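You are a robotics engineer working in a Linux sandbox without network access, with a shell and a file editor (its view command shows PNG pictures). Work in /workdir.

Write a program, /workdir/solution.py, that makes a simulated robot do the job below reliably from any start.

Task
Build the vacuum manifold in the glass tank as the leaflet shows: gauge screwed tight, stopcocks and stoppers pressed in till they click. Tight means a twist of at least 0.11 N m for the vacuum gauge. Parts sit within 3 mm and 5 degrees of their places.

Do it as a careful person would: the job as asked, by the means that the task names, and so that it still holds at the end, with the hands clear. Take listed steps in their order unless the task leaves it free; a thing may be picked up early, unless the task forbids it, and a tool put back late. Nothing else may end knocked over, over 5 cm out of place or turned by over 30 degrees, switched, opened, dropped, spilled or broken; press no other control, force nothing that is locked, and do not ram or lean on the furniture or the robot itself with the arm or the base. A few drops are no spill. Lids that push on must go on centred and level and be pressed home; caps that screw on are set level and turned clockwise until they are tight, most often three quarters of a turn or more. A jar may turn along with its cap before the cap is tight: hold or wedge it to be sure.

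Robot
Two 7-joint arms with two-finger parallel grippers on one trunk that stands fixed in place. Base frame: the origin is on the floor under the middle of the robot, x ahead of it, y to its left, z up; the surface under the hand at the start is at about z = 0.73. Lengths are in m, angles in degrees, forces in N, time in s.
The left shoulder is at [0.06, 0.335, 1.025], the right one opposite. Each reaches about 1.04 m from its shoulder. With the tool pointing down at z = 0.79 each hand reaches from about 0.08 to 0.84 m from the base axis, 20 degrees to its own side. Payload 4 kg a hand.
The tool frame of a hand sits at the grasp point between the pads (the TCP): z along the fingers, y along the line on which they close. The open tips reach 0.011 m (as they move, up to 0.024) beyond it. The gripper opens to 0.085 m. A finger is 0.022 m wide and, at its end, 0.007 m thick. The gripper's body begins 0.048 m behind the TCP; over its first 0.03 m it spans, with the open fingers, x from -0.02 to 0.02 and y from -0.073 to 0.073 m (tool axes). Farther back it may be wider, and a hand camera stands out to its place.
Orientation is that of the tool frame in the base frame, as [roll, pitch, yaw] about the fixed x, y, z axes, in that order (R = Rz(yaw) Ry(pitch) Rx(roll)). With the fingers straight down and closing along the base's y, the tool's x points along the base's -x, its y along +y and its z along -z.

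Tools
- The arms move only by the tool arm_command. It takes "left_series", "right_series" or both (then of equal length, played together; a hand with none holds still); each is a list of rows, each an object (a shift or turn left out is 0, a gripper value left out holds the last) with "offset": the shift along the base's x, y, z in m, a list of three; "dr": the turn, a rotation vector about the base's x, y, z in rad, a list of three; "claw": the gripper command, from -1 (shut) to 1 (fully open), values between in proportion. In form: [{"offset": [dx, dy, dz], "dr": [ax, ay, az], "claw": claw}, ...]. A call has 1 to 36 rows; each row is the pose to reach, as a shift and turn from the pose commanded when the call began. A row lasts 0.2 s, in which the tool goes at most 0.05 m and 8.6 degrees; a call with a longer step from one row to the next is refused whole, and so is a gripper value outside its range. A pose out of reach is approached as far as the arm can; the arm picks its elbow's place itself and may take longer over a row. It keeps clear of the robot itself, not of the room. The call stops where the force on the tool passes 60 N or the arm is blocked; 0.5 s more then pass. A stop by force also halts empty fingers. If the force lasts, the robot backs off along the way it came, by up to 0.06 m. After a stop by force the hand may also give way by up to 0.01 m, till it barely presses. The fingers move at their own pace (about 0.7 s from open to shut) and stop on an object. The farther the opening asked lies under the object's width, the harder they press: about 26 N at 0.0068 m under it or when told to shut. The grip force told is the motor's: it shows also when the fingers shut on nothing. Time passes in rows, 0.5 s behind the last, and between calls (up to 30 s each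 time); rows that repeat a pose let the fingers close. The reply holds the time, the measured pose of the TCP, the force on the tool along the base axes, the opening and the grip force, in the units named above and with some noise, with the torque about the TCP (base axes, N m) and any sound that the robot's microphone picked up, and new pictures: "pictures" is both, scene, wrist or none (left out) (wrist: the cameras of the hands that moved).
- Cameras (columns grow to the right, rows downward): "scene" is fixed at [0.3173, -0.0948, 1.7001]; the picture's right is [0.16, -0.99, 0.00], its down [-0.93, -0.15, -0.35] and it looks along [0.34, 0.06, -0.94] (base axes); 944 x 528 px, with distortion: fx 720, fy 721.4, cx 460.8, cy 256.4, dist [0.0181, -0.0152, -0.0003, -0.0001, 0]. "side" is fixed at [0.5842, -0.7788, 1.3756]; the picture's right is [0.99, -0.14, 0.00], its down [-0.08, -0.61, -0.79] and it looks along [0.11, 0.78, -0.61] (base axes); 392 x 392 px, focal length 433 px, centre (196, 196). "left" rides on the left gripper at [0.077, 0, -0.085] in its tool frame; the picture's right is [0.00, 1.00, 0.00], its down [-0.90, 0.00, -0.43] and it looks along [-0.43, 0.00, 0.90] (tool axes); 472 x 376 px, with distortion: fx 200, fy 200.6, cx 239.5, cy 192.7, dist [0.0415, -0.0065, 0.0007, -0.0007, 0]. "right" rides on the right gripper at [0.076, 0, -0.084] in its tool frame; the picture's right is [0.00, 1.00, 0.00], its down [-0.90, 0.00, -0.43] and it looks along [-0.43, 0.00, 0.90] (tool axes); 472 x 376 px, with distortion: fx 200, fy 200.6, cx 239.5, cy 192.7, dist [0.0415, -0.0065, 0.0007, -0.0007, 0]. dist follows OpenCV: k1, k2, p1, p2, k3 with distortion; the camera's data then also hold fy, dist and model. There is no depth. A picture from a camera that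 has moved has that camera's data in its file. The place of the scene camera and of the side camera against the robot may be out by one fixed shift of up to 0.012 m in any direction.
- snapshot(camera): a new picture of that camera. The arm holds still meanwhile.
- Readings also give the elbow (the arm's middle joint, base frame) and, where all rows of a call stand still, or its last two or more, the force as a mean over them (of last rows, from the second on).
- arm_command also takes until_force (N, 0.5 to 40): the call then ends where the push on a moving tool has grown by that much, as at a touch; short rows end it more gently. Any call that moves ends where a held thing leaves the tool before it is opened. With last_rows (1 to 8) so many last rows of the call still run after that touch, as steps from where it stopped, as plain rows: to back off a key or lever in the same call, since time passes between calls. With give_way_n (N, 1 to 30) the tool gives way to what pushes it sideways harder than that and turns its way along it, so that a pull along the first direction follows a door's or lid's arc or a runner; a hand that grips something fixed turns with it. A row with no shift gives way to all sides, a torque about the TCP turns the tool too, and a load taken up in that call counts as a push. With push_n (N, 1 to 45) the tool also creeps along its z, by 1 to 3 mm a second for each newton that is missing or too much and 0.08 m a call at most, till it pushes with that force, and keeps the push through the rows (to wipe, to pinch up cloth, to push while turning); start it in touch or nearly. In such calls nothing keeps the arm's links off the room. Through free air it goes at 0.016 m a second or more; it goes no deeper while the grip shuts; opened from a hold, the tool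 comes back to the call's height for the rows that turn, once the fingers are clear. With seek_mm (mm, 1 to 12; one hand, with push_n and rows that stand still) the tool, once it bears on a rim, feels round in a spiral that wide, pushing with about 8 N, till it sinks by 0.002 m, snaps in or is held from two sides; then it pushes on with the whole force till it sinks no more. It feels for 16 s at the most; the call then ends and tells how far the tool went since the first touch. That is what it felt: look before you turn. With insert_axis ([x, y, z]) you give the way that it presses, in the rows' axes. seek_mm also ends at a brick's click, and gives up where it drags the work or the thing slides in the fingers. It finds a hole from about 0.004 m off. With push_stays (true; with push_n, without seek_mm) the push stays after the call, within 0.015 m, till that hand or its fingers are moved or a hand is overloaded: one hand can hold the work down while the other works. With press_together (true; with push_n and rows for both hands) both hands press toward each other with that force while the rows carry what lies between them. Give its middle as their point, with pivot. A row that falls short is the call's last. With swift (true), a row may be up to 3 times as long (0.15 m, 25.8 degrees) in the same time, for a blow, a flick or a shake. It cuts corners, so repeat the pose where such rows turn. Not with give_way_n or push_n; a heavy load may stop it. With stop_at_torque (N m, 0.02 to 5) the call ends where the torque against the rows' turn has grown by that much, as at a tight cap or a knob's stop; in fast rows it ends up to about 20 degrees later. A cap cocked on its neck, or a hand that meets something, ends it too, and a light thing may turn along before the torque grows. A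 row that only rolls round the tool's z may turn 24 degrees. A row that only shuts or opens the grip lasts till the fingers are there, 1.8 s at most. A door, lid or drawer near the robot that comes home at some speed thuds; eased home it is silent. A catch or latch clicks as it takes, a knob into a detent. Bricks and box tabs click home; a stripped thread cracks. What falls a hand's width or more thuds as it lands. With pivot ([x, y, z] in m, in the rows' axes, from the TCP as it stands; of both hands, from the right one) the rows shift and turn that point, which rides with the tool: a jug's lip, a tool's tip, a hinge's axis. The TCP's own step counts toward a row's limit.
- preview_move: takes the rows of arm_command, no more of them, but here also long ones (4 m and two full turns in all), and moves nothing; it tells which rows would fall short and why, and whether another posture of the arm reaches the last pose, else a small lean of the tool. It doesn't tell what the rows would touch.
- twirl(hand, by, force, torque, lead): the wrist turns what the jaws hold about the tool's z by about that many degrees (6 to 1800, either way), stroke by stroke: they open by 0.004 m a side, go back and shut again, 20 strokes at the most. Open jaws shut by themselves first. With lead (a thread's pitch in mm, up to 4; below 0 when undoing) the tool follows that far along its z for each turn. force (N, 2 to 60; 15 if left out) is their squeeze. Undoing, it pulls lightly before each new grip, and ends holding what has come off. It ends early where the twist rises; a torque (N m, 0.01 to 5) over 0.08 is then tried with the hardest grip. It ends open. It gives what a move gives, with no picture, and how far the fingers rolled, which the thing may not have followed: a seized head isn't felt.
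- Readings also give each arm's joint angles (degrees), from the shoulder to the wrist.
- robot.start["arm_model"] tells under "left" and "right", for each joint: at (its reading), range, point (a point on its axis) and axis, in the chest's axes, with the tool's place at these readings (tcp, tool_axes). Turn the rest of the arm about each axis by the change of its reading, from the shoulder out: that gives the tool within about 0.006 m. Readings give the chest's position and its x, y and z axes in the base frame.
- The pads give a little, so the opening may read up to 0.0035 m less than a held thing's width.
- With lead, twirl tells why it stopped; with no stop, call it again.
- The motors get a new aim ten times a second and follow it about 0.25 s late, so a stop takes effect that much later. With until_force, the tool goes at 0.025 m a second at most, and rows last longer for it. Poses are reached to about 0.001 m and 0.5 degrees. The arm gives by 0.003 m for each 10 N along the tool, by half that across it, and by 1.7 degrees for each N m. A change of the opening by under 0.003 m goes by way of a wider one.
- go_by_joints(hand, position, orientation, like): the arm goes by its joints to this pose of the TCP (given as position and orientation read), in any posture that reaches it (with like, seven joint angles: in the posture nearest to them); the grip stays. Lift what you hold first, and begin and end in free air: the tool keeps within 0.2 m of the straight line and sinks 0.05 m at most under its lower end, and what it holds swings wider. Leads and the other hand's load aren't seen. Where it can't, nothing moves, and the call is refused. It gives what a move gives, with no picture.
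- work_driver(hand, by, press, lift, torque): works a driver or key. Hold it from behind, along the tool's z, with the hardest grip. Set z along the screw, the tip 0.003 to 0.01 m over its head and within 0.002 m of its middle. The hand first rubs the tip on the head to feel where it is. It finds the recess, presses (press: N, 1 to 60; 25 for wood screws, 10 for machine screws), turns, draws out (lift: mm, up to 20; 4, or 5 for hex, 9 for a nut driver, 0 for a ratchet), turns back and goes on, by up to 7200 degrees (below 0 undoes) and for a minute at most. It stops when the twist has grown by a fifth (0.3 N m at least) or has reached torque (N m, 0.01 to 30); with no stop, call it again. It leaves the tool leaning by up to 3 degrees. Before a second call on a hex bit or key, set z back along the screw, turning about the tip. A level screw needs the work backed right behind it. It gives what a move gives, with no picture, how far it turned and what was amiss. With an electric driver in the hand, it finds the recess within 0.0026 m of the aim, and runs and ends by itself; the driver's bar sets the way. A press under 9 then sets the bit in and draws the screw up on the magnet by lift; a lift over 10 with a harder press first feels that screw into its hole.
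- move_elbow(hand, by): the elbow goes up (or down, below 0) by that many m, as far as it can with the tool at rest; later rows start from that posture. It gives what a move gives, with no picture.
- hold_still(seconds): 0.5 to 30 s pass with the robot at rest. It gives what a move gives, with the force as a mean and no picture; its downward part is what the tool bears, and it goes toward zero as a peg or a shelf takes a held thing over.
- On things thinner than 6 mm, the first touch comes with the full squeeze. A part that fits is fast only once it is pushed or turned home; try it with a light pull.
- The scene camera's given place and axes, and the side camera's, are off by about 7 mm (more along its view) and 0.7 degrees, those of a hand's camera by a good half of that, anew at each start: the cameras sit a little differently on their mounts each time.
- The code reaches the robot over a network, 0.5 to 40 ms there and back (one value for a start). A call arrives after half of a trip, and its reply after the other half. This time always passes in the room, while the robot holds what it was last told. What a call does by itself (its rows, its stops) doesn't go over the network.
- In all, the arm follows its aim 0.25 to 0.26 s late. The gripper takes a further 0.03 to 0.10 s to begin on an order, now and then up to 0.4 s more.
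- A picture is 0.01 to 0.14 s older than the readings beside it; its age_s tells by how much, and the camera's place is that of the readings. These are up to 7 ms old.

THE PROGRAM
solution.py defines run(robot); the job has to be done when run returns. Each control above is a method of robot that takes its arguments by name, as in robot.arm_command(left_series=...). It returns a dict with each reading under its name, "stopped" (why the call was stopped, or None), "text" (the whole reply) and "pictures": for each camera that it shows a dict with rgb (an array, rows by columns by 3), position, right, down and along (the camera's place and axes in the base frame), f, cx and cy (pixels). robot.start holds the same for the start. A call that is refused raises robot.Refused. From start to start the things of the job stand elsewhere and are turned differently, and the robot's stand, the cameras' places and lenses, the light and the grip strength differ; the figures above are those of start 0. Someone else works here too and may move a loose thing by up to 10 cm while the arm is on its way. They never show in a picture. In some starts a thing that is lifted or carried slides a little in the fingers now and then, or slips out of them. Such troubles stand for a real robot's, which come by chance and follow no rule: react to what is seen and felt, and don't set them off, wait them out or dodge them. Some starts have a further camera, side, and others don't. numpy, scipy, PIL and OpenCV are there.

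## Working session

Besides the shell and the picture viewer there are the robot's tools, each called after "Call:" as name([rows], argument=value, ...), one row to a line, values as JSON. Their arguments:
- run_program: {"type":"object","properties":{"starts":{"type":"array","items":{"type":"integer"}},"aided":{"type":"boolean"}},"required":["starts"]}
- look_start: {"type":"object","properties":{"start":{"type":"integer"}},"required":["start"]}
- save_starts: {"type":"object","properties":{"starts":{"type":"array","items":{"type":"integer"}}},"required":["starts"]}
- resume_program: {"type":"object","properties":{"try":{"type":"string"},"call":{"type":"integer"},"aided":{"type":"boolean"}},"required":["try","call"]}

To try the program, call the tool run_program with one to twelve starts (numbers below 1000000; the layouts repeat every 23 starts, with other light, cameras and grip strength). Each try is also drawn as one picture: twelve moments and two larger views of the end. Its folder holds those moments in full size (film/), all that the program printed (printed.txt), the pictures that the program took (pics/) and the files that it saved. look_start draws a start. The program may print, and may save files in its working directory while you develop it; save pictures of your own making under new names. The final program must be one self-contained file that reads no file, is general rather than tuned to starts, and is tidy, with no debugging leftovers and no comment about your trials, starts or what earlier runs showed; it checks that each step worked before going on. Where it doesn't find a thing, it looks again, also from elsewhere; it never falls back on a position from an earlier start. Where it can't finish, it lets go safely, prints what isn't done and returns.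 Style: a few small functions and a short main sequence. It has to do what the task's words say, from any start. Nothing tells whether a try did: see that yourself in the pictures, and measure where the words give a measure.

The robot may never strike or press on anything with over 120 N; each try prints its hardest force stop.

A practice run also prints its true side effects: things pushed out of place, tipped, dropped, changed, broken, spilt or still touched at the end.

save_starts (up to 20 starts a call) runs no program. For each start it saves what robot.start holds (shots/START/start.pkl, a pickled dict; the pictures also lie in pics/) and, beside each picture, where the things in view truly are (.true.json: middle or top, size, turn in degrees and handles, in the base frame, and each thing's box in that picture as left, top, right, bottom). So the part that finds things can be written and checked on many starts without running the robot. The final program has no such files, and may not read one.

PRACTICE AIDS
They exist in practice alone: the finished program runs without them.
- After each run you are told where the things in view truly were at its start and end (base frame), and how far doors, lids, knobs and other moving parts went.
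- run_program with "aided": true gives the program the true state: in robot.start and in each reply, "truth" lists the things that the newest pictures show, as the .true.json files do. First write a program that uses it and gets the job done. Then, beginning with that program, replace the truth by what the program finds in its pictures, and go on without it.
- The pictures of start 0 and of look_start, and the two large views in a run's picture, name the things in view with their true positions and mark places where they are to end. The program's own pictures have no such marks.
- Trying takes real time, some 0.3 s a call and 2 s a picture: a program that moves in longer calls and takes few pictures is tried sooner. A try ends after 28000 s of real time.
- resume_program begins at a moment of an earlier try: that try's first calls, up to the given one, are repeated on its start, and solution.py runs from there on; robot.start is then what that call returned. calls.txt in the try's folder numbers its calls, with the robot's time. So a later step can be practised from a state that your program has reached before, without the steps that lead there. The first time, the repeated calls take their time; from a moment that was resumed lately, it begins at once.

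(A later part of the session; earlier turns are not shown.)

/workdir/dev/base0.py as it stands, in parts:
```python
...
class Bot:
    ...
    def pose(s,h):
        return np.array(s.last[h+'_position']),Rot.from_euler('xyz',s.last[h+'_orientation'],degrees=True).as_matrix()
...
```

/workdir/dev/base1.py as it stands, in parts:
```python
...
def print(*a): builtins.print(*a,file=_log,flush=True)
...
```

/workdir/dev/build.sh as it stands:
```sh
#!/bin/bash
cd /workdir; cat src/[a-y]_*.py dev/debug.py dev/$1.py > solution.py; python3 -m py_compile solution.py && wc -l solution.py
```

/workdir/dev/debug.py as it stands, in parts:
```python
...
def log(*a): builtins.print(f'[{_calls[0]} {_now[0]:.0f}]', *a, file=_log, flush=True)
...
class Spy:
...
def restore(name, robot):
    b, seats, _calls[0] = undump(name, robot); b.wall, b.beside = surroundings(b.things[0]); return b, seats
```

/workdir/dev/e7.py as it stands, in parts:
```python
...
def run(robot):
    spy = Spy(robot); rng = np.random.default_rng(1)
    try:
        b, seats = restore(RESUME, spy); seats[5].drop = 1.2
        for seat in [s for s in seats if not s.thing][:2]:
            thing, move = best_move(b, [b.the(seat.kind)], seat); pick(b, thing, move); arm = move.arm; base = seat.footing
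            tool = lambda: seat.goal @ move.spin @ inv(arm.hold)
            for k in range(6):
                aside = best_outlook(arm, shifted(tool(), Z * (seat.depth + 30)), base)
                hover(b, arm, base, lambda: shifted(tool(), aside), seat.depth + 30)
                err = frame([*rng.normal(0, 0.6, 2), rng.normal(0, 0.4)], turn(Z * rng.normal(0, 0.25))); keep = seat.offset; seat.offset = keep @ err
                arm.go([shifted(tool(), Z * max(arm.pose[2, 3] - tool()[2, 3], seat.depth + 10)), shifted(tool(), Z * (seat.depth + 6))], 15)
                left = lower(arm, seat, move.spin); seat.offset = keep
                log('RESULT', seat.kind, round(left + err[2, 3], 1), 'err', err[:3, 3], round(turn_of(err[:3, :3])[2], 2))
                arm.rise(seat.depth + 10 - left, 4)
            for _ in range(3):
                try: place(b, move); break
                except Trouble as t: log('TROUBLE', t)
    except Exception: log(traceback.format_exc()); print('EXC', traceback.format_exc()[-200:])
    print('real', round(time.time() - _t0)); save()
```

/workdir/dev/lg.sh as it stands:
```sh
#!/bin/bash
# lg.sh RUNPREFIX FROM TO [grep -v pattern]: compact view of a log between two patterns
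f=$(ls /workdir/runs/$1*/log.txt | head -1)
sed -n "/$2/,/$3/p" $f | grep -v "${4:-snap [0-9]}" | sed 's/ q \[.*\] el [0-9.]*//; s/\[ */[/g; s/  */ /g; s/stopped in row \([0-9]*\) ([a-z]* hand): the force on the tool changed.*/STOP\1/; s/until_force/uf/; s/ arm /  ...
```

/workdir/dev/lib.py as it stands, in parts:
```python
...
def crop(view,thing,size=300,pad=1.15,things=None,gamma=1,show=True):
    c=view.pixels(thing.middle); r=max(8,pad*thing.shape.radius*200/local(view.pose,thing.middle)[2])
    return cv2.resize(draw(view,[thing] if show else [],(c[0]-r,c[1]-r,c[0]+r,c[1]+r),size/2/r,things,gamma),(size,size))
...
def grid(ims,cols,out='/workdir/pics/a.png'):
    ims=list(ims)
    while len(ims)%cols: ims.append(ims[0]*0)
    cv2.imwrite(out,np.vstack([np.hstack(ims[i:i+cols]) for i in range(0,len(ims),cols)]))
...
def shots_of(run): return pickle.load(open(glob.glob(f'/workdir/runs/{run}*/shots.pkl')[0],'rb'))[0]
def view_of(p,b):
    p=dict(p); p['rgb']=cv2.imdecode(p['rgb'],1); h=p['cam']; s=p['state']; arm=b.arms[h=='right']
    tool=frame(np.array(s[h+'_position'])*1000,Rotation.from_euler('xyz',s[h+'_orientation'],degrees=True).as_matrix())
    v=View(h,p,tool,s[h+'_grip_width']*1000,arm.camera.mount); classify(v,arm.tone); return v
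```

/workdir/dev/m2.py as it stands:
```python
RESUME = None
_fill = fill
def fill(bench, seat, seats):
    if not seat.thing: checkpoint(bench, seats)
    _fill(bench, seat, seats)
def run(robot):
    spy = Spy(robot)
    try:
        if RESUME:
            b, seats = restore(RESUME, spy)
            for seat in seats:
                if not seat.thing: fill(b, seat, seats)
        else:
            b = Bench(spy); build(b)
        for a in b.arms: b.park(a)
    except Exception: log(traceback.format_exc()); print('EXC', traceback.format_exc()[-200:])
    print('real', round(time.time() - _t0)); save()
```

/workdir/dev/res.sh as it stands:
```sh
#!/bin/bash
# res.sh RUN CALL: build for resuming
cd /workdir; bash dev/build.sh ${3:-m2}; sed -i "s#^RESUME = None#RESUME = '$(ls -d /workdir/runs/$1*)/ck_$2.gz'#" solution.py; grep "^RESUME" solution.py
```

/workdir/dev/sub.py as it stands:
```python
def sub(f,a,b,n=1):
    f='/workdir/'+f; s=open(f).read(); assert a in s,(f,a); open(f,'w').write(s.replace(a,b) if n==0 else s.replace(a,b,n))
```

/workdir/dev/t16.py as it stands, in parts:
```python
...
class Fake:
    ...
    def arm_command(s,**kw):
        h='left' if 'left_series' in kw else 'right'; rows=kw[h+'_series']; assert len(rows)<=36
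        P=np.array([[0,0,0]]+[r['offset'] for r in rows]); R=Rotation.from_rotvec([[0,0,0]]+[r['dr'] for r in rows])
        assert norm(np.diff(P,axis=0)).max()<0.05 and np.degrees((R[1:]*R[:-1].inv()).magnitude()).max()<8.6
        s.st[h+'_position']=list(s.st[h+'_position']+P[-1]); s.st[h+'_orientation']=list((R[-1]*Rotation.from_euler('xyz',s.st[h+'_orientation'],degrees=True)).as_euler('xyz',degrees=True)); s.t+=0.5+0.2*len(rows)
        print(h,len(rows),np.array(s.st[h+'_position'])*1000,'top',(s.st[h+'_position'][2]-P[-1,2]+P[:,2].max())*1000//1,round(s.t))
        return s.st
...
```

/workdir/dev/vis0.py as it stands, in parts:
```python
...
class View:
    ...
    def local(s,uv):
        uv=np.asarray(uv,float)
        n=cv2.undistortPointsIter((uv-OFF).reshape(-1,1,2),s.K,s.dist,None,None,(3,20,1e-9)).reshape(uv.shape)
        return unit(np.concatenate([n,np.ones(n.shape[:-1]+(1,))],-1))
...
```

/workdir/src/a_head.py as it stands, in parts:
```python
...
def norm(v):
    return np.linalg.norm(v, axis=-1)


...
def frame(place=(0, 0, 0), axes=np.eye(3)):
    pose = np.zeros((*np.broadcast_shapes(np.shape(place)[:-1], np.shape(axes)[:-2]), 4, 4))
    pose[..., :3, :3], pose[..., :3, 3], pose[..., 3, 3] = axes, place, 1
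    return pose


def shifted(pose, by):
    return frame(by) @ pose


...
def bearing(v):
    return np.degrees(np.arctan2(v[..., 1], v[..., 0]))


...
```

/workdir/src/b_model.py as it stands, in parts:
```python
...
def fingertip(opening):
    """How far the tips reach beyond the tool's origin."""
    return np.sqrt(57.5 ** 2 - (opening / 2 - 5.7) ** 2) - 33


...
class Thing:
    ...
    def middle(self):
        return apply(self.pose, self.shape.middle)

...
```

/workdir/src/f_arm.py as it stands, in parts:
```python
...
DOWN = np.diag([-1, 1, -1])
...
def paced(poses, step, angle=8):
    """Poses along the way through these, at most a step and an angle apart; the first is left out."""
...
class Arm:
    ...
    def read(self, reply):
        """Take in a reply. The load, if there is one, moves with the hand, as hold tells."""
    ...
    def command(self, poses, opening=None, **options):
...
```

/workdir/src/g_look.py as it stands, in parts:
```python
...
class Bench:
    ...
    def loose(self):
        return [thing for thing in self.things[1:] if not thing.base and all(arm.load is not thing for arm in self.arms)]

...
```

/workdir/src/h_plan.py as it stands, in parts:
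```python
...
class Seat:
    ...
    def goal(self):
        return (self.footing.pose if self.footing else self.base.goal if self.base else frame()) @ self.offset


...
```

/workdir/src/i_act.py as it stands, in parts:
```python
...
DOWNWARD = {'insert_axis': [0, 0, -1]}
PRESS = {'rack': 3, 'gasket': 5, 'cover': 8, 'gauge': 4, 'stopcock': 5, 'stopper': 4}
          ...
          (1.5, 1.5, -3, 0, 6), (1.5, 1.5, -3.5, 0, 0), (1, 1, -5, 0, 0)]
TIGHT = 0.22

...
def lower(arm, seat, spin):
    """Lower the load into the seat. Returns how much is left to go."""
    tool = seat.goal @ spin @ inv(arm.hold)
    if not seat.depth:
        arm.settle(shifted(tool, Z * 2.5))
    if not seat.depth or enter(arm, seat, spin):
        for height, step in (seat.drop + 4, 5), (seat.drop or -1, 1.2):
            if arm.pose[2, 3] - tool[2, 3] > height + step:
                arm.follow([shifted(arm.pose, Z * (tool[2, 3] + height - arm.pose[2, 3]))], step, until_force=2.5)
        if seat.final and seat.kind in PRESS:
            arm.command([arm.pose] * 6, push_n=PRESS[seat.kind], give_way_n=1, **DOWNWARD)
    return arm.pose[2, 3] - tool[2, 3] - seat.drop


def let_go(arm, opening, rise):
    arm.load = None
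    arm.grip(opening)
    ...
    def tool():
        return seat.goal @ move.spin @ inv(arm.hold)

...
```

```bash
cd /workdir; bash dev/lg.sh 027 "^.262 " "^.283 " "snap \|seen [a-z]" | cut -c1-150; bash dev/lg.sh 027 "^.304 " "^.309 " "snap \|seen [a-z]" | cut -c1-150
```

```text
[262 411] r 2 p [656.2 28. 867.9] w 60.0 F [0.3, 0.0, -0.9] Mz 0.01
[263 416] r 24 uf=15 p [654.7 25.4 856.5] w 60.0 F [1.5, 3.0, -0.6] Mz 0.14
[263 416] dab 0 [2.2 0.8 -3.1] [-0.4 -0.1 0.1]
[264 418] r 4 uf=2.5 p [654.2 25.4 856.5] w 60.0 F [2.4, 2.7, 0.1] Mz 0.1 STOP3
[265 419] r 6 push_n=8 give_way_n=1 p [654.5 25.9 856.1] w 60.0 F [0.0, 0.4, 7.0] Mz 0.22
[265 419] RESULT cover 1.4 err [-1.6 -1.1 -0.1] -0.11
[266 421] r 5 p [653.8 26.7 863.7] w 60.0 F [-0.3, -0.1, -2.0] Mz 0.0
[267 423] r 4 p [567.5 -26.8 891.5] w 60.0 F [1.1, -0.3, -1.3] Mz -0.01
[268 423] hold cover 0.92 change 0.8 [-0. -0. -0.6] [0. -0.2 -0. ] T[0.2 -0.2 0.6] tilt 0 dyaw 0.3
[268 423] seen tank nan was 0.86 [0. 0. 0.] 0.0 T[0.1 0.5 0. ] tilt 0 dyaw -0.1
[268 423] seen * gasket 0.51 was 0.84 [-1. 0.3 0. ] 0.3 T[0.7 -0.1 -0.5] tilt 0 dyaw -0.1
[268 423] seen stopcock nan was 0.85 [0. 0. 0.] 0.0 T[-0.7 0.2 -0.5] tilt 0 dyaw -1.4
[268 423] seen stopper nan was 0.82 [0. 0. 0.] 0.0 T?
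[268 423] seen stopcock nan was 0.8 [0. 0. 0.] 0.0 T?
[269 426] r 10 p [656.1 27.8 864.5] w 60.0 F [0.7, -0.1, -2.0] Mz -0.01
[270 427] r 2 p [655.1 26.7 868.5] w 60.0 F [0.3, -0.4, -1.2] Mz 0.01
[271 432] r 24 uf=15 p [656.3 25.4 856.4] w 60.0 F [-0.5, 0.5, 0.2] Mz 0.06
[271 432] dab 0 [0.6 2. -3.6] [-0.1 0.2 0.1]
[272 434] r 4 uf=2.5 p [656.3 25.5 856.3] w 60.0 F [-0.7, -1.2, -0.3] Mz 0.05 STOP4
[273 435] r 6 push_n=8 give_way_n=1 p [656.3 25.7 856. ] w 60.0 F [-0.9, 0.2, 5.4] Mz 0.04
[273 435] RESULT cover 1.9 err [0.1 0.1 0.8] -0.28
[274 438] r 5 p [655.2 25.3 864.7] w 60.0 F [-0.4, -1.0, -2.1] Mz 0.03
[275 439] r 4 p [565.3 -24.1 889.5] w 60.0 F [0.2, 1.1, -1.1] Mz 0.0
[276 439] hold cover 0.88 change 2.0 [0.2 0. 0.3] [-0. 1. 0.1] T[-0.6 0.1 -0.1] tilt 1 dyaw -0.3
[276 439] seen tank nan was 0.86 [0. 0. 0.] 0.0 T[0.1 0.5 0. ] tilt 0 dyaw -0.1
[276 439] seen * gasket 0.54 was 0.84 [1.3 -0. 0. ] -0.4 T[0.3 -0.1 -0.5] tilt 0 dyaw 0.3
[276 439] seen stopcock nan was 0.85 [0. 0. 0.] 0.0 T[-0.7 0.2 -0.5] tilt 0 dyaw -1.4
[276 439] seen stopper nan was 0.82 [0. 0. 0.] 0.0 T?
[276 439] seen stopcock nan was 0.8 [0. 0. 0.] 0.0 T?
[277 442] r 10 p [659.2 26.8 865.2] w 60.0 F [-0.2, -0.3, -1.1] Mz 0.01
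[278 443] r 2 p [657.8 25.9 868.5] w 60.0 F [0.4, -0.1, -2.0] Mz 0.03
[279 444] r 2 p [659.2 26. 869. ] w 60.0 F [0.6, -0.3, -1.2] Mz -0.02
[280 444] r 2 p [658.2 27.3 868.7] w 60.0 F [0.1, 0.8, -1.6] Mz 0.04
[281 450] r 25 uf=15 p [656.5 25.3 854.2] w 60.0 F [-1.1, 1.3, 0.7] Mz 0.01
[281 450] dab 0 [0.6 -0.1 -5.5] [0.3 0. 0.1]
[282 452] r 6 push_n=8 give_way_n=1 p [656.5 25.3 854. ] w 60.0 F [1.1, 1.8, 6.5] Mz 0.03
[282 452] RESULT cover -0.4 err [-0.2 1.2 0.3] 0.17
[283 453] r 5 p [656.8 25.6 864.6] w 60.0 F [-1.2, 0.0, -1.6] Mz 0.03
[304 493] r 24 uf=15 p [656.2 25. 853.9] w 60.0 F [-2.2, 0.7, 1.7] Mz 0.2
[304 493] dab 0 [0.3 0.7 -5.4] [0.3 0.3 0.3]
[305 495] r 6 push_n=8 give_way_n=1 p [656.1 25.1 853.8] w 60.0 F [0.1, -0.5, 6.5] Mz 0.31
[305 495] RESULT cover -0.4 err [-0.1 0.1 0. ] -0.13
[306 496] r 5 p [654.5 25.4 864.1] w 60.0 F [-1.2, 2.8, -2.7] Mz -0.06
[307 498] r 4 p [569.6 -26.2 886.2] w 60.0 F [-0.3, 0.1, -1.9] Mz -0.02
[308 498] hold cover 0.91 change 0.4 [0. -0.1 -0.2] [0. 0.1 0. ] T[-0. -0.1 -0.1] tilt 1 dyaw 0.4
[308 498] seen tank nan was 0.86 [0. 0. 0.] 0.0 T[0.1 0.5 0. ] tilt 0 dyaw -0.1
[308 498] seen * gasket 0.16 was 0.84 [4. 0.6 0. ] -1.4 T[14.2 -3.4 5.5] tilt 0 dyaw -11.4
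[308 498] seen stopcock nan was 0.85 [0. 0. 0.] 0.0 T[-0.7 0.2 -0.5] tilt 0 dyaw -1.4
[308 498] seen stopper nan was 0.82 [0. 0. 0.] 0.0 T?
[308 498] seen stopcock nan was 0.8 [0. 0. 0.] 0.0 T?
[310 501] r 14 p [328.4 -461.2 1011.4] w 60.0 F [0.8, 0.3, -1.6] Mz 0.0
[311 505] l 15 p [665.2 99.7 860.9] w 81.8 F [-0.5, 0.5, 0.7] Mz -0.01
[314 508] l 11 p [612.6 -30. 855.1] w 81.8 F [0.2, 0.1, -0.4] Mz 0.01
[317 512] l 15 p [614.2 -13.4 869.9] w 81.8 F [0.0, 0.7, 0.2] Mz -0.04
[320 514] l 9 p [597. -26.2 867.8] w 81.8 F [0.1, 0.7, 1.0] Mz -0.02
[323 518] l 14 p [666.8 144.7 865.7] w 81.8 F [-0.5, -0.2, -0.2] Mz 0.01
[324 518] found tank [655.4 26.1 778. ] 0 0.55 [0.6 -0.4 0. ] T[-0.4 0.9 0. ] tilt 0 dyaw -0.0
[324 518] found stopcock [573.2 -56.9 746.5] 0 0.88 [0.2 -0.4 0. ] T[-0.8 0.6 -0.5] tilt 0 dyaw 0.6
[324 518] found stopper [566.6 96.3 739.5] 0 0.73 [0. -0.1 0. ] T?
[324 518] found yellow [753.9 -39.2 765. ] 0 0.68 [0.1 -0.3 0. ] T[0.1 1.2 0. ] tilt 0
[324 518] TROUBLE the gasket was not where it had been
[325 526] l 14 p [327.6 459.9 1012.2] w 81.8 F [0.7, 0.4, 0.4] Mz -0.03
[326 530] r 14 p [569.9 -23.3 888.4] w 60.0 F [-1.3, 0.0, -2.0] Mz 0.01
[327 530] hold cover 0.89 change 0.3 [0. 0. 0.1] [0. -0.1 0.1] T[-0.3 -0.2 -0.3] tilt 0 dyaw 0.1
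[327 530] seen tank nan was 0.55 [0. 0. 0.] 0.0 T[-0.4 0.9 0. ] tilt 0 dyaw -0.0
[327 530] seen * gasket 0.16 was 0.84 [2.2 2.1 0. ] -0.4 T[15.5 -4.4 5.5] tilt 0 dyaw -12.4
[327 530] seen stopcock nan was 0.88 [0. 0. 0.] 0.0 T[-0.8 0.6 -0.5] tilt 0 dyaw 0.6
[327 530] seen stopper nan was 0.73 [0. 0. 0.] 0.0 T?
[327 530] seen stopcock nan was 0.8 [0. 0. 0.] 0.0 T?
[329 533] r 14 p [330.7 -459.7 1009.3] w 60.0 F [0.1, 0.3, -2.1] Mz 0.0
[330 538] l 21 p [670. 100.4 855. ] w 81.8 F [0.3, 0.3, 0.6] Mz 0.0
[333 541] l 11 p [610.3 -32. 859.6] w 81.8 F [-0.7, -0.5, -1.5] Mz 0.04
[336 545] l 15 p [617.2 -15. 868.8] w 81.8 F [0.5, -0.1, 0.8] Mz -0.02
[339 547] l 9 p [593.9 -24.9 867.5] w 81.8 F [-0.1, 0.2, -0.3] Mz -0.02
[342 551] l 14 p [667.3 147.3 867. ] w 81.8 F [0.4, -0.7, 0.3] Mz 0.02
[343 551] found tank [655.2 26.4 778. ] 0 0.61 [-0.2 0.3 0. ] T[-0.2 0.6 0. ] tilt 0 dyaw -0.0
[343 551] found stopcock [573.2 -56.9 746.5] 0 0.87 [-0. 0. 0.] T[-0.8 0.6 -0.5] tilt 0 dyaw 1.2
[343 551] found stopper [566.5 96.2 739.5] 0 0.72 [-0.1 -0.1 0. ] T?
[343 551] found yellow [753.8 -39.2 765. ] 0 0.63 [-0.1 0. 0. ] T[0.2 1.2 0. ] tilt 0
[343 551] TROUBLE the gasket was not where it had been
[344 558] l 14 p [325.2 459.9 1009.5] w 81.8 F [0.2, -0.6, 0.6] Mz -0.04
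[345 561] r 14 p [568.8 -23.8 892.3] w 60.0 F [-0.1, 0.5, -2.1] Mz 0.03
[346 561] hold cover 0.9 change 0.1 [-0. 0. 0.] [0. 0.1 0. ] T[-0.2 0.4 -0.2] tilt 0 dyaw -0.1
[346 561] seen tank nan was 0.61 [0. 0. 0.] 0.0 T[-0.2 0.6 0. ] tilt 0 dyaw -0.0
[346 561] seen * gasket 0.19 was 0.84 [3.8 1.3 0. ] -0.2 T[14.1 -4. 5.5] tilt 0 dyaw -12.5
[346 561] seen stopcock nan was 0.87 [0. 0. 0.] 0.0 T[-0.8 0.6 -0.5] tilt 0 dyaw 1.2
[346 561] seen stopper nan was 0.72 [0. 0. 0.] 0.0 T?
[346 561] seen stopcock nan was 0.8 [0. 0. 0.] 0.0 T?
[348 565] r 14 p [329.2 -464.5 1007.5] w 60.0 F [0.1, 0.3, -2.3] Mz 0.02
[349 570] l 21 p [674.1 100.2 855.9] w 81.8 F [0.2, 0.3, 0.8] Mz -0.02
[352 573] l 11 p [607.3 -30.5 861.4] w 81.8 F [0.6, -0.1, -0.5] Mz 0.0
[355 576] l 15 p [615.5 -13.1 870. ] w 81.8 F [-0.2, 0.2, 0.6] Mz 0.03
[358 579] l 9 p [593.2 -23.6 867. ] w 81.8 F [1.2, 0.1, 0.2] Mz 0.01
[361 582] l 14 p [663.5 148.3 866.4] w 81.8 F [0.7, -0.1, -0.6] Mz 0.01
[362 582] found tank [655.1 26.4 778. ] 0 0.54 [-0.1 0. 0. ] T[-0.1 0.6 0. ] tilt 0 dyaw 0.0
[362 582] found stopcock [573.2 -56.9 746.5] 0 0.85 [-0. 0. 0.] T[-0.8 0.6 -0.5] tilt 0 dyaw -0.2
[362 582] found stopper [566.4 96.2 739.5] 0 0.74 [-0.1 -0. 0. ] T?
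[362 582] found yellow [753.7 -39.2 765. ] 0 0.62 [-0. -0. 0.] T[0.3 1.2 0. ] tilt 0
[362 582] TROUBLE the gasket was not where it had been
```

```bash
cd /workdir/dev; python3 - <<'E'
from sub import sub
sub('src/i_act.py',"""        if seat.final and seat.kind in PRESS:
            arm.command([arm.pose] * 6, push_n=PRESS[seat.kind], give_way_n=1, **DOWNWARD)
    return""","""        if seat.final and seat.kind in PRESS:
            arm.command([arm.pose] * 6, push_n=PRESS[seat.kind], give_way_n=1, **DOWNWARD)
    for reach in (2, 3.5) * (seat.kind in ('gasket', 'cover')):
        if arm.pose[2, 3] - tool[2, 3] > 0.7:
            arm.command(paced(shifted(arm.pose, CROSS @ seat.goal[:3, :3].T * reach), reach / 3), push_n=3, **DOWNWARD)
            arm.command([arm.pose] * 6, push_n=PRESS[seat.kind], give_way_n=1, **DOWNWARD)
    return""")
sub('src/i_act.py',"TIGHT = 0.22","CROSS = np.array([0 * X, X, -X, 0 * X, Y, -Y, 0 * X])\nTIGHT = 0.22")
sub('dev/m2.py',"b, seats = restore(RESUME, spy)","b, seats = restore(RESUME, spy); seats[5].drop = 1.2")
E
cd ..; bash dev/res.sh 024 172
```

```text
1702 solution.py
RESUME = '/workdir/runs/024_start6/ck_172.gz'
```

Call:
resume_program(try="024_start6", call=172, aided=true)

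```text
start 6: the program ran to its end; ended at 818 s after 378 calls; force stops 0; side effects: none; picture: runs/028_start6/film.png
truly, at the start (base frame, m): manifold tank middle [0.655, 0.027, 0.778], turned -90.0 degrees; collecting rack middle [0.513, 0.238, 0.77], turned 176.0 degrees; tank gasket middle [0.482, 0.08, 0.735], turned -108.0 degrees; manifold cover middle [0.473, -0.267, 0.739], turned 104.0 degrees; collecting tube middle [0.654, 0.312, 0.771], turned -92.0 degrees; orange cartridge middle [0.766, 0.202, 0.765], turned -5.0 degrees; collecting tube middle [0.653, 0.276, 0.771], turned -92.0 degrees; green cartridge middle [0.549, 0.333, 0.765], turned -126.0 degrees; collecting tube middle [0.652, 0.24, 0.771], turned -92.0 degrees; purple cartridge middle [0.761, 0.126, 0.765], turned -153.0 degrees; collecting tube middle [0.65, 0.204, 0.771], turned -92.0 degrees; yellow cartridge middle [0.754, -0.038, 0.765], turned -92.0 degrees; vacuum gauge middle [0.75, -0.138, 0.75], turned 75.0 degrees; stopcock middle [0.572, -0.059, 0.746], turned -8.0 degrees; cartridge stopper middle [0.487, -0.132, 0.739], turned 58.0 degrees; stopcock middle [0.647, -0.285, 0.746], turned -26.0 degrees
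truly, at the end (base frame, m): manifold tank middle [0.655, 0.027, 0.778], turned -90.0 degrees; collecting rack middle [0.655, 0.026, 0.782], turned -90.0 degrees; tank gasket middle [0.654, 0.026, 0.825], turned 90.0 degrees; manifold cover middle [0.654, 0.026, 0.835], turned -90.0 degrees; collecting tube middle [0.655, -0.047, 0.783], turned 89.0 degrees; orange cartridge middle [0.655, 0.099, 0.893], turned -45.0 degrees; green cartridge middle [0.654, 0.066, 0.893], turned -94.0 degrees; collecting tube middle [0.655, -0.014, 0.783], turned -150.0 degrees; purple cartridge middle [0.654, -0.014, 0.893], turned -168.0 degrees; yellow cartridge middle [0.654, -0.047, 0.893], turned -32.0 degrees; vacuum gauge middle [0.654, 0.026, 0.856], turned 91.0 degrees; stopcock middle [0.652, 0.066, 0.852], turned -84.0 degrees; cartridge stopper middle [0.655, 0.099, 0.931], turned 178.0 degrees; stopcock middle [0.652, -0.014, 0.852], turned -93.0 degrees; cartridge stopper middle [0.532, 0.187, 0.739], turned -173.0 degrees; stopcock middle [0.652, 0.098, 0.852], turned -77.0 degrees
EXC ~~~~~~~~~^^^^^^^^^^^^^^^^^^^^
  File "solution.py", line 1202, in check
    raise Trouble(f'the {doubted[0].kind} was not where it had been')
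<run_path>.Trouble: the stopper was not where it had been

real 430
```

```bash
cd /workdir; grep -E "RESULT|dab|TROUBLE|placed|left [-0-9]|Trace|MOVE|twist|stroke|hold|CHECKP|heard|Trouble" runs/028*/log.txt | sed 's/\[ */[/g; s/  */ /g; s/ q .*el [0-9.]*//' | cut -c1-150
```

```text
[172 0] CHECKPOINT 172
[173 0] MOVE gasket [482.3 79.4 735.5] 0 left 2.9 lean 0 open 82 82 to seat
[184 279] hold gasket 0.78 change 1.1 [-0.9 0.2 0.4] [-0. -0.1 0. ] T[-0.7 0.7 0.4] tilt 0 dyaw 0.1
[187 288] dab 0 [0.2 0.7 -2.2] [-0.2 0.2 -0.1]
[189 291] left -1.7 off [0.8 0.1] []
[192 294] placed gasket 0.8 [0.6 -0.3 0. ] [0. 0. 0.] T[0.3 0.7 -0.5] tilt 0 dyaw -0.1
[192 294] CHECKPOINT 192
[196 301] MOVE cover [473.3 -267.2 739. ] 0 right 2.6 lean 0 open 82 82 to seat
[206 316] hold cover 0.93 change 0.9 [0.7 -0.3 0. ] [-0. -0. -0.1] T[-0.4 0.1 -0.3] tilt 0 dyaw -0.4
[211 327] dab 0 [0.8 -0.2 -2.2] [-0.5 5.1 0.5]
[213 331] left 0.4 off [2. 0.5] []
[216 334] placed cover 0.86 [-1.3 -0.5 0. ] [0. 0. -0.2] T[-0.6 1.4 0. ] tilt 0 dyaw 0.3
[216 334] CHECKPOINT 216
[217 334] MOVE gauge [750.2 -137.9 750. ] 0 right 2.1 lean 8 open 59.7 59.7 to seat
[229 352] hold gauge 0.86 change 0.4 [0.1 0. 0.1] [0. 0.6 0. ] T[0.2 0. 0.1] tilt 1
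[232 356] dab 0 [-0.6 1. -1.3] [0.2 -0.1 -0.1]
[235 360] dab 1 [-0.4 -0.4 -3.7] [0.1 -0.2 -0.1]
[237 363] left 2.9 off [-0.5 0.8] []
[240 366] placed gauge 0.85 [-1.1 -0.2 0. ] [0. 0. 0.] T[1.3 1. 3. ] tilt 0
[240 366] stroke left 39 180.0
[282 470] twist 0.23
[284 473] CHECKPOINT 284
[285 473] MOVE stopcock [559.1 -133.9 746.5] 0 left 0.7 lean 0 open 36.5 36.5 to seat
[300 497] hold stopcock 0.55 change 0.1 [0. -0. 0.] [-0. 0. 0.6] T[0.6 -0.5 0.4] tilt 1 dyaw 14.4
[305 503] dab 0 [-0.2 0.9 -0.3] [0.1 0.1 0.2]
[307 506] dab 1 [0.1 0.2 -4. ] [0.2 -0.1 -0.4]
[309 509] l arm 6 push_n=5 give_way_n=1 p [653.9 98.8 874.4] w 14.9 F [1.6, 1.0, 3.6] Mz 0.0 heard: snap
[309 509] left 0.3 off [-0.1 0.3] ['snap']
[312 512] placed stopcock 0.87 [-0.3 -0.5 0. ] [0. 0. 12.1] T[0.7 0.5 0.5] tilt 0 dyaw 1.0
[312 512] CHECKPOINT 312
[313 512] MOVE stopcock [573. -56.5 746.5] 0 left 3.7 lean 0 open 36.5 36.5 to seat
[326 532] hold stopcock 0.68 change 0.6 [-0. -0. 0.6] [0. -0. -0.] T[-0.1 -0.1 0.4] tilt 2 dyaw 5.1
[329 536] dab 0 [0.6 0.1 -0.8] [0.1 -0.1 -0.2]
[331 539] dab 1 [-0.5 1.4 -0.7] [0.1 -0.1 0.3]
[336 545] dab 2 [-0.7 -0.5 -2.9] [0.3 -0.3 0.2]
[338 548] l arm 6 push_n=5 give_way_n=1 p [654. 65.6 882.2] w 14.6 F [-1.0, 0.4, 4.9] Mz -0.05 heard: snap
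[338 548] left -0.9 off [-0.5 0.5] ['snap']
[341 551] placed stopcock 0.88 [-0.1 -0.2 0. ] [0. 0. 1.7] T[0.3 1.4 0.5] tilt 0 dyaw 4.5
[341 551] CHECKPOINT 341
[344 556] MOVE stopcock [648.1 -283.4 746.5] 0 right 4.3 lean 0 open 36.5 36.5 to seat
[357 573] hold stopcock 0.72 change 0.3 [-0. 0. -0.2] [-0. 0. 0.3] T[-0.1 0.7 -0.6] tilt 2 dyaw -3.4
[363 580] dab 0 [1.2 -0.4 0.1] [-0.4 0.1 0.1]
[366 583] dab 1 [-0.3 0.7 0.1] [0.1 0.1 0.1]
[371 589] dab 2 [-0.1 -0.7 -2.7] [0.1 -0.2 0.1]
[373 592] r arm 6 push_n=5 give_way_n=1 p [654.2 -15.3 882.9] w 14.6 F [-1.1, -0.6, 4.2] Mz 0.04 heard: snap
[373 592] left 0.3 off [-0.4 -0.1] ['snap']
[376 595] placed stopcock 0.7 [0. -0. 0.] [0. 0. 0.7] T[0.1 1. 0.5] tilt 0 dyaw -3.5
[376 595] CHECKPOINT 376
[377 595] MOVE stopcock [774. -241.3 746.5] 0 right 4.8 lean 8 open 36.5 36.5 to seat
[389 610] hold stopcock 0.86 change 0.4 [-0.1 -0. 0.4] [-0. -0.1 0. ] T?
[393 615] dab 0 [-0.6 0.4 -4.2] [-0.1 -0.3 -0.4]
[395 619] r arm 6 push_n=5 give_way_n=1 p [655.2 -50.7 883.1] w 14.0 F [0.1, 0.7, 4.1] Mz -0.01 heard: snap
[395 619] left -0.3 off [-0.2 -0.1] ['snap']
[398 622] placed stopcock 0.75 [-0. 0.2 0. ] [0. 0. -2.] T?
[398 622] CHECKPOINT 398
[400 626] MOVE orange [766.1 201.8 765. ] 0 left 1.8 lean 8 open 41.4 41.4 to seat
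[413 642] hold orange 0.7 change 1.4 [-0. 0.1 1.3] [-0. 0.1 0. ] T[-0.9 -0. 0.8] tilt 1
[419 649] dab 0 [-0.2 -0.7 -1.3] [-0.1 0.1 0.1]
[424 655] dab 1 [-0.1 0.4 -1.8] [-0. -0.3 0.1]
[429 660] dab 2 [1.4 -1.3 -1.3] [-0.1 0.3 0.2]
[430 667] left -1.1 off [-0.2 2.8] []
[433 669] placed orange 0.8 [-0. 0.1 0. ] [0. 0. 0.] T[0. 0.8 0. ] tilt 0
[433 669] CHECKPOINT 433
[434 669] MOVE green [549.1 332.4 765. ] 0 left 1.0 lean 0 open 41.4 41.4 to seat
[447 686] hold green 0.78 change 1.1 [-0.4 -0.1 0.9] [-0. -0.4 -0. ] T[0.3 0.9 1.3] tilt 0
[449 688] hold green 0.62 change 0.3 [-0.1 -0.1 -0.3] [-0. -0.1 0. ] T[0.4 0.2 0.5] tilt 0
[452 692] dab 0 [-0.3 -0.3 -4.5] [0.1 0.2 0.3]
[453 694] left 0.1 off [0.1 0.5] []
[456 697] placed green 0.69 [-0.4 -0.1 0. ] [0. 0. 0.] T[-0.2 1. 0. ] tilt 0
[456 697] CHECKPOINT 456
[457 697] MOVE purple [761.2 125.3 765. ] 0 left 2.6 lean 8 open 41.4 41.4 to seat
[471 715] hold purple 0.57 change 1.2 [-0.2 0. 1.2] [0. -0.1 0. ] T[0. 0.2 1.1] tilt 1
[473 716] hold purple 0.61 change 0.3 [-0.2 0. -0.3] [0. -0.2 -0. ] T[-0.1 0.9 0.7] tilt 1
[477 722] dab 0 [-0.4 -1.1 -3.7] [-0. 0.2 -0. ]
[478 724] left -0.7 off [-0.4 0.8] []
[481 726] placed purple 0.75 [0.2 0.3 0. ] [0. 0. 0.] T[-0.9 0.6 0. ] tilt 0
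[481 726] CHECKPOINT 481
[484 731] MOVE yellow [753.7 -38.9 765. ] 0 right 4.5 lean 16 open 41.4 41.4 to seat
[498 749] hold yellow 0.58 change 1.0 [0.1 0. -1. ] [-0. -0.1 0. ] T[0.3 -0.1 -0.2] tilt 0
[500 750] hold yellow 0.6 change 0.9 [-0.8 0. 0.3] [0. -0.6 -0. ] T[-0.3 0.7 -0.4] tilt 0
[504 755] dab 0 [0.5 0.2 -3.3] [-0.1 0.3 -0.1]
[505 758] left 0.4 off [-0.1 -0.3] []
[508 760] placed yellow 0.8 [-0.4 -0.4 0. ] [0. 0. 0.] T[0.3 1. 0. ] tilt 0
[508 760] CHECKPOINT 508
[510 766] MOVE stopper [487.6 -132.1 739.5] 0 left 2.6 lean 0 open 39.8 39.8 to seat
[524 786] hold stopper 0.53 change 0.2 [-0. 0. 0.2] [-0. -0.1 -0. ] T[0.3 0.7 -0. ] tilt 1
[528 791] dab 0 [0.6 0.5 -4.4] [-0. -0. 0.2]
[529 793] l arm 5 until_force=2.5 p [654.1 98.2 953.6] w 17.6 F [-0.5, 0.2, 1.0] Mz -0.03 heard: snap
[530 794] left -0.1 off [-0.8 -0.4] ['snap']
[533 798] placed stopper 0.66 [0.2 -1.1 0. ] [0. 0. 0.] T[-0.3 1.7 0.5] tilt 0
[533 798] CHECKPOINT 533
[534 798] MOVE stopper [566.6 96.5 739.5] 0 left 4.4 lean 8 open 39.8 39.8 to seat
[550 818] Traceback (most recent call last):
 raise Trouble(f'the {doubted[0].kind} was not where it had been')
<run_path>.Trouble: the stopper was not where it had been
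```

```bash
cd /workdir; cat > dev/e8.py <<'E'
RESUME = None
def run(robot):
    spy = Spy(robot); b, seats = restore(RESUME, spy); arm = b.arms[0]
    def raw(rows, **k):
        arm.read(robot.arm_command(left_series=[{'offset': list(np.array(r) / 1000)} for r in rows], **k)); return arm.pose[:3, 3].copy()
    def show(name, ps): ps = np.array(ps); log(name, *[p for p in ps - ps[0]])
    p0 = raw([[0, 0, 10]] * 2)
    show('zero', [raw([[0, 0, 0]] * 2) for _ in range(8)])
    down = [[0, 0, -i] for i in (1, 2, 3, 4, 5, 6, 6)]
    show('downup', [raw(r) for _ in range(5) for r in (down, [[0, 0, 6]] * 2)])
    show('downup uf', [raw(r, **k) for _ in range(5) for r, k in ((down, dict(until_force=3)), ([[0, 0, 6]] * 2, {}))])
    show('downup long', [raw(r) for _ in range(4) for r in (down + down[-1:] * 4, [[0, 0, 6]] * 6)])
    show('x.3', [raw([[0.3, 0, 0]] * 2) for _ in range(8)])
    show('y.3', [raw([[0, 0.3, 0]] * 2) for _ in range(8)])
    show('step1', [raw([[0, 0, -1]] * 1) for _ in range(8)])
    show('push', [raw(r, **k) for _ in range(4) for r, k in (([[0, 0, 0]] * 1, dict(push_n=1)), ([[0, 0, 8]] * 2, {}))])
    ps = []
    for _ in range(4): arm.read(robot.hold_still(seconds=0.5)); ps.append(arm.pose[:3, 3].copy())
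    show('still', ps)
E
bash dev/res.sh 024 172 e8; grep -n "snap [0-9]" runs/028*/log.txt | awk -F'[][ ]+' '$2>284 && $2<400 {printf "%s:%s ", $2, $5}'
```

```text
1704 solution.py
RESUME = '/workdir/runs/024_start6/ck_172.gz'
287:13 289:14 300:15 312:16 315:17 317:18 326:19 341:20 346:21 348:22 357:23 376:24 379:25 381:26 389:27 398:28 
```

Call:
resume_program(try="024_start6", call=172)

```text
start 6: the program ran to its end; ended at 350 s after 73 calls; force stops 0; side effects: none; picture: runs/029_start6/film.png
truly, at the start (base frame, m): manifold tank middle [0.655, 0.027, 0.778], turned -90.0 degrees; collecting rack middle [0.513, 0.238, 0.77], turned 176.0 degrees; tank gasket middle [0.482, 0.08, 0.735], turned -108.0 degrees; manifold cover middle [0.473, -0.267, 0.739], turned 104.0 degrees; collecting tube middle [0.654, 0.312, 0.771], turned -92.0 degrees; orange cartridge middle [0.766, 0.202, 0.765], turned -5.0 degrees; collecting tube middle [0.653, 0.276, 0.771], turned -92.0 degrees; green cartridge middle [0.549, 0.333, 0.765], turned -126.0 degrees; collecting tube middle [0.652, 0.24, 0.771], turned -92.0 degrees; purple cartridge middle [0.761, 0.126, 0.765], turned -153.0 degrees; collecting tube middle [0.65, 0.204, 0.771], turned -92.0 degrees; yellow cartridge middle [0.754, -0.038, 0.765], turned -92.0 degrees; vacuum gauge middle [0.75, -0.138, 0.75], turned 75.0 degrees; stopcock middle [0.572, -0.059, 0.746], turned -8.0 degrees; cartridge stopper middle [0.487, -0.132, 0.739], turned 58.0 degrees; stopcock middle [0.647, -0.285, 0.746], turned -26.0 degrees
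truly, at the end (base frame, m): manifold tank middle [0.655, 0.027, 0.778], turned -90.0 degrees; collecting rack middle [0.655, 0.026, 0.782], turned -90.0 degrees; tank gasket middle [0.482, 0.08, 0.735], turned -108.0 degrees; manifold cover middle [0.473, -0.267, 0.739], turned 104.0 degrees; collecting tube middle [0.655, -0.047, 0.783], turned 89.0 degrees; orange cartridge middle [0.766, 0.202, 0.765], turned -5.0 degrees; collecting tube middle [0.655, 0.066, 0.783], turned -150.0 degrees; green cartridge middle [0.549, 0.333, 0.765], turned -126.0 degrees; collecting tube middle [0.655, -0.014, 0.783], turned -150.0 degrees; purple cartridge middle [0.761, 0.126, 0.765], turned -153.0 degrees; collecting tube middle [0.655, 0.099, 0.783], turned -90.0 degrees; yellow cartridge middle [0.754, -0.038, 0.765], turned -92.0 degrees; vacuum gauge middle [0.75, -0.138, 0.75], turned 75.0 degrees; stopcock middle [0.572, -0.059, 0.746], turned -8.0 degrees; cartridge stopper middle [0.487, -0.132, 0.739], turned 58.0 degrees; stopcock middle [0.647, -0.285, 0.746], turned -26.0 degrees
```

```bash
cd /workdir; cat runs/029*/log.txt | sed 's/\[ */[/g; s/  */ /g'
```

```text
[172 0] zero [0. 0. 0.] [0. 0. 0.2] [0. 0. 0.2] [0. 0. 0.1] [0. 0. 0.2] [0. 0. 0.2] [0. 0. 0.2] [0. 0. 0.2]
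[172 0] downup [0. 0. 0.] [-0.1 0. 7.2] [-0.1 0.1 0.6] [-0.4 0. 6. ] [-0.7 -1.8 0. ] [0.2 -0.6 5.9] [0. 0.6 0.2] [0.8 0.8 6.9] [0.3 0.7 0.1] [0.5 0.3 5.9]
[172 0] downup uf [0. 0. 0.] [-0.1 -0.1 6.5] [0.8 0.2 1.2] [0.6 0.3 7.8] [-0.1 0.8 0.9] [-0.3 0.9 7.2] [-0.5 0. 0.3] [0.2 0.3 6.8] [-1.2 0.8 0.5] [-1.1 -1. 7.7]
[172 0] downup long [0. 0. 0.] [0. 0. 5.8] [0.3 0. -1. ] [0.4 0.3 5.1] [-0.4 0.1 -1.2] [-0.5 0.4 4.7] [0.3 0.2 -0.3] [1.1 0.2 5.4]
[172 0] x.3 [0. 0. 0.] [0. 0. -0.1] [0. 0. -0.1] [0. 0. -0.1] [1.1 -0.1 -0.1] [1.2 -0.1 0.2] [2.1 -0.2 -1.1] [2.2 -0.2 -0.8]
[172 0] y.3 [0. 0. 0.] [-0.8 0.8 0.4] [-0.9 0.8 -0.1] [-0.8 0.8 0.1] [-0.7 0.8 1.2] [-0.8 0.8 1.1] [-0.8 1.9 2.4] [0.5 2. 2.2]
[172 0] step1 [0. 0. 0.] [-0.2 0. -0.5] [-0.1 0.1 -1.6] [0.4 0.2 -3.3] [0.4 -1.1 -4.6] [0.5 -0.9 -5.1] [0.6 -0.8 -6. ] [0.8 -0.7 -7.1]
[172 0] push [0. 0. 0.] [0.8 0.4 8.1] [0.8 0.4 8.1] [0.2 -0.3 14.3] [0.6 0. 14.8] [-0.9 -0.6 22.6] [-0.8 -0.5 22.4] [-0.5 -0.7 30.6]
[172 0] still [0. 0. 0.] [0. -0.1 0.2] [0. 0. 0.1] [0. 0. 0.1]
```

```bash
cd /workdir/dev; cat > t31.py <<'E'
from lib import *
shots=shots_of('028'); ims=[]
for ck,ids,xy in ((284,(13,14,15,16),(559,-134)),(312,(17,18,19,20),(573,-56))):
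    b,seats=restore(f'/workdir/runs/028_start6/ck_{ck}.gz',None)
    t=min([t for t in b.loose() if t.kind=='stopcock'],key=lambda t:norm(t.middle[:2]-xy)); print(bearing(t.pose[:3,0]),t.score)
    seat=next(s for s in seats if not s.thing)
    for k,i in enumerate(ids):
        v=view_of(shots[i],b)
        tt=t if k<2 else Thing('stopcock',seat.goal) if k==3 else Thing('stopcock',v.tool@frame((0,0,fingertip(14.5)+16),DOWN))
        ims.append(crop(v,tt,330,1.5,show=False)); print(i,local(tt.pose,v.eye))
grid(ims,4)
E
python3 t31.py
```

```text
102.04506466319263 0.8026473525682153
13 [ 14.42 -71.28 233.87]
14 [ -1.49 -73.26 158.31]
15 [-72.37   2.81 127.13]
16 [ 15.23 -71.37 167.16]
-6.638804569212255 0.8490203176546248
17 [ 73.08  -5.1  269.21]
18 [ 74.38  -8.37 156.81]
19 [-73.61   3.13 127.07]
20 [ 72.6   -4.11 176.7 ]
```

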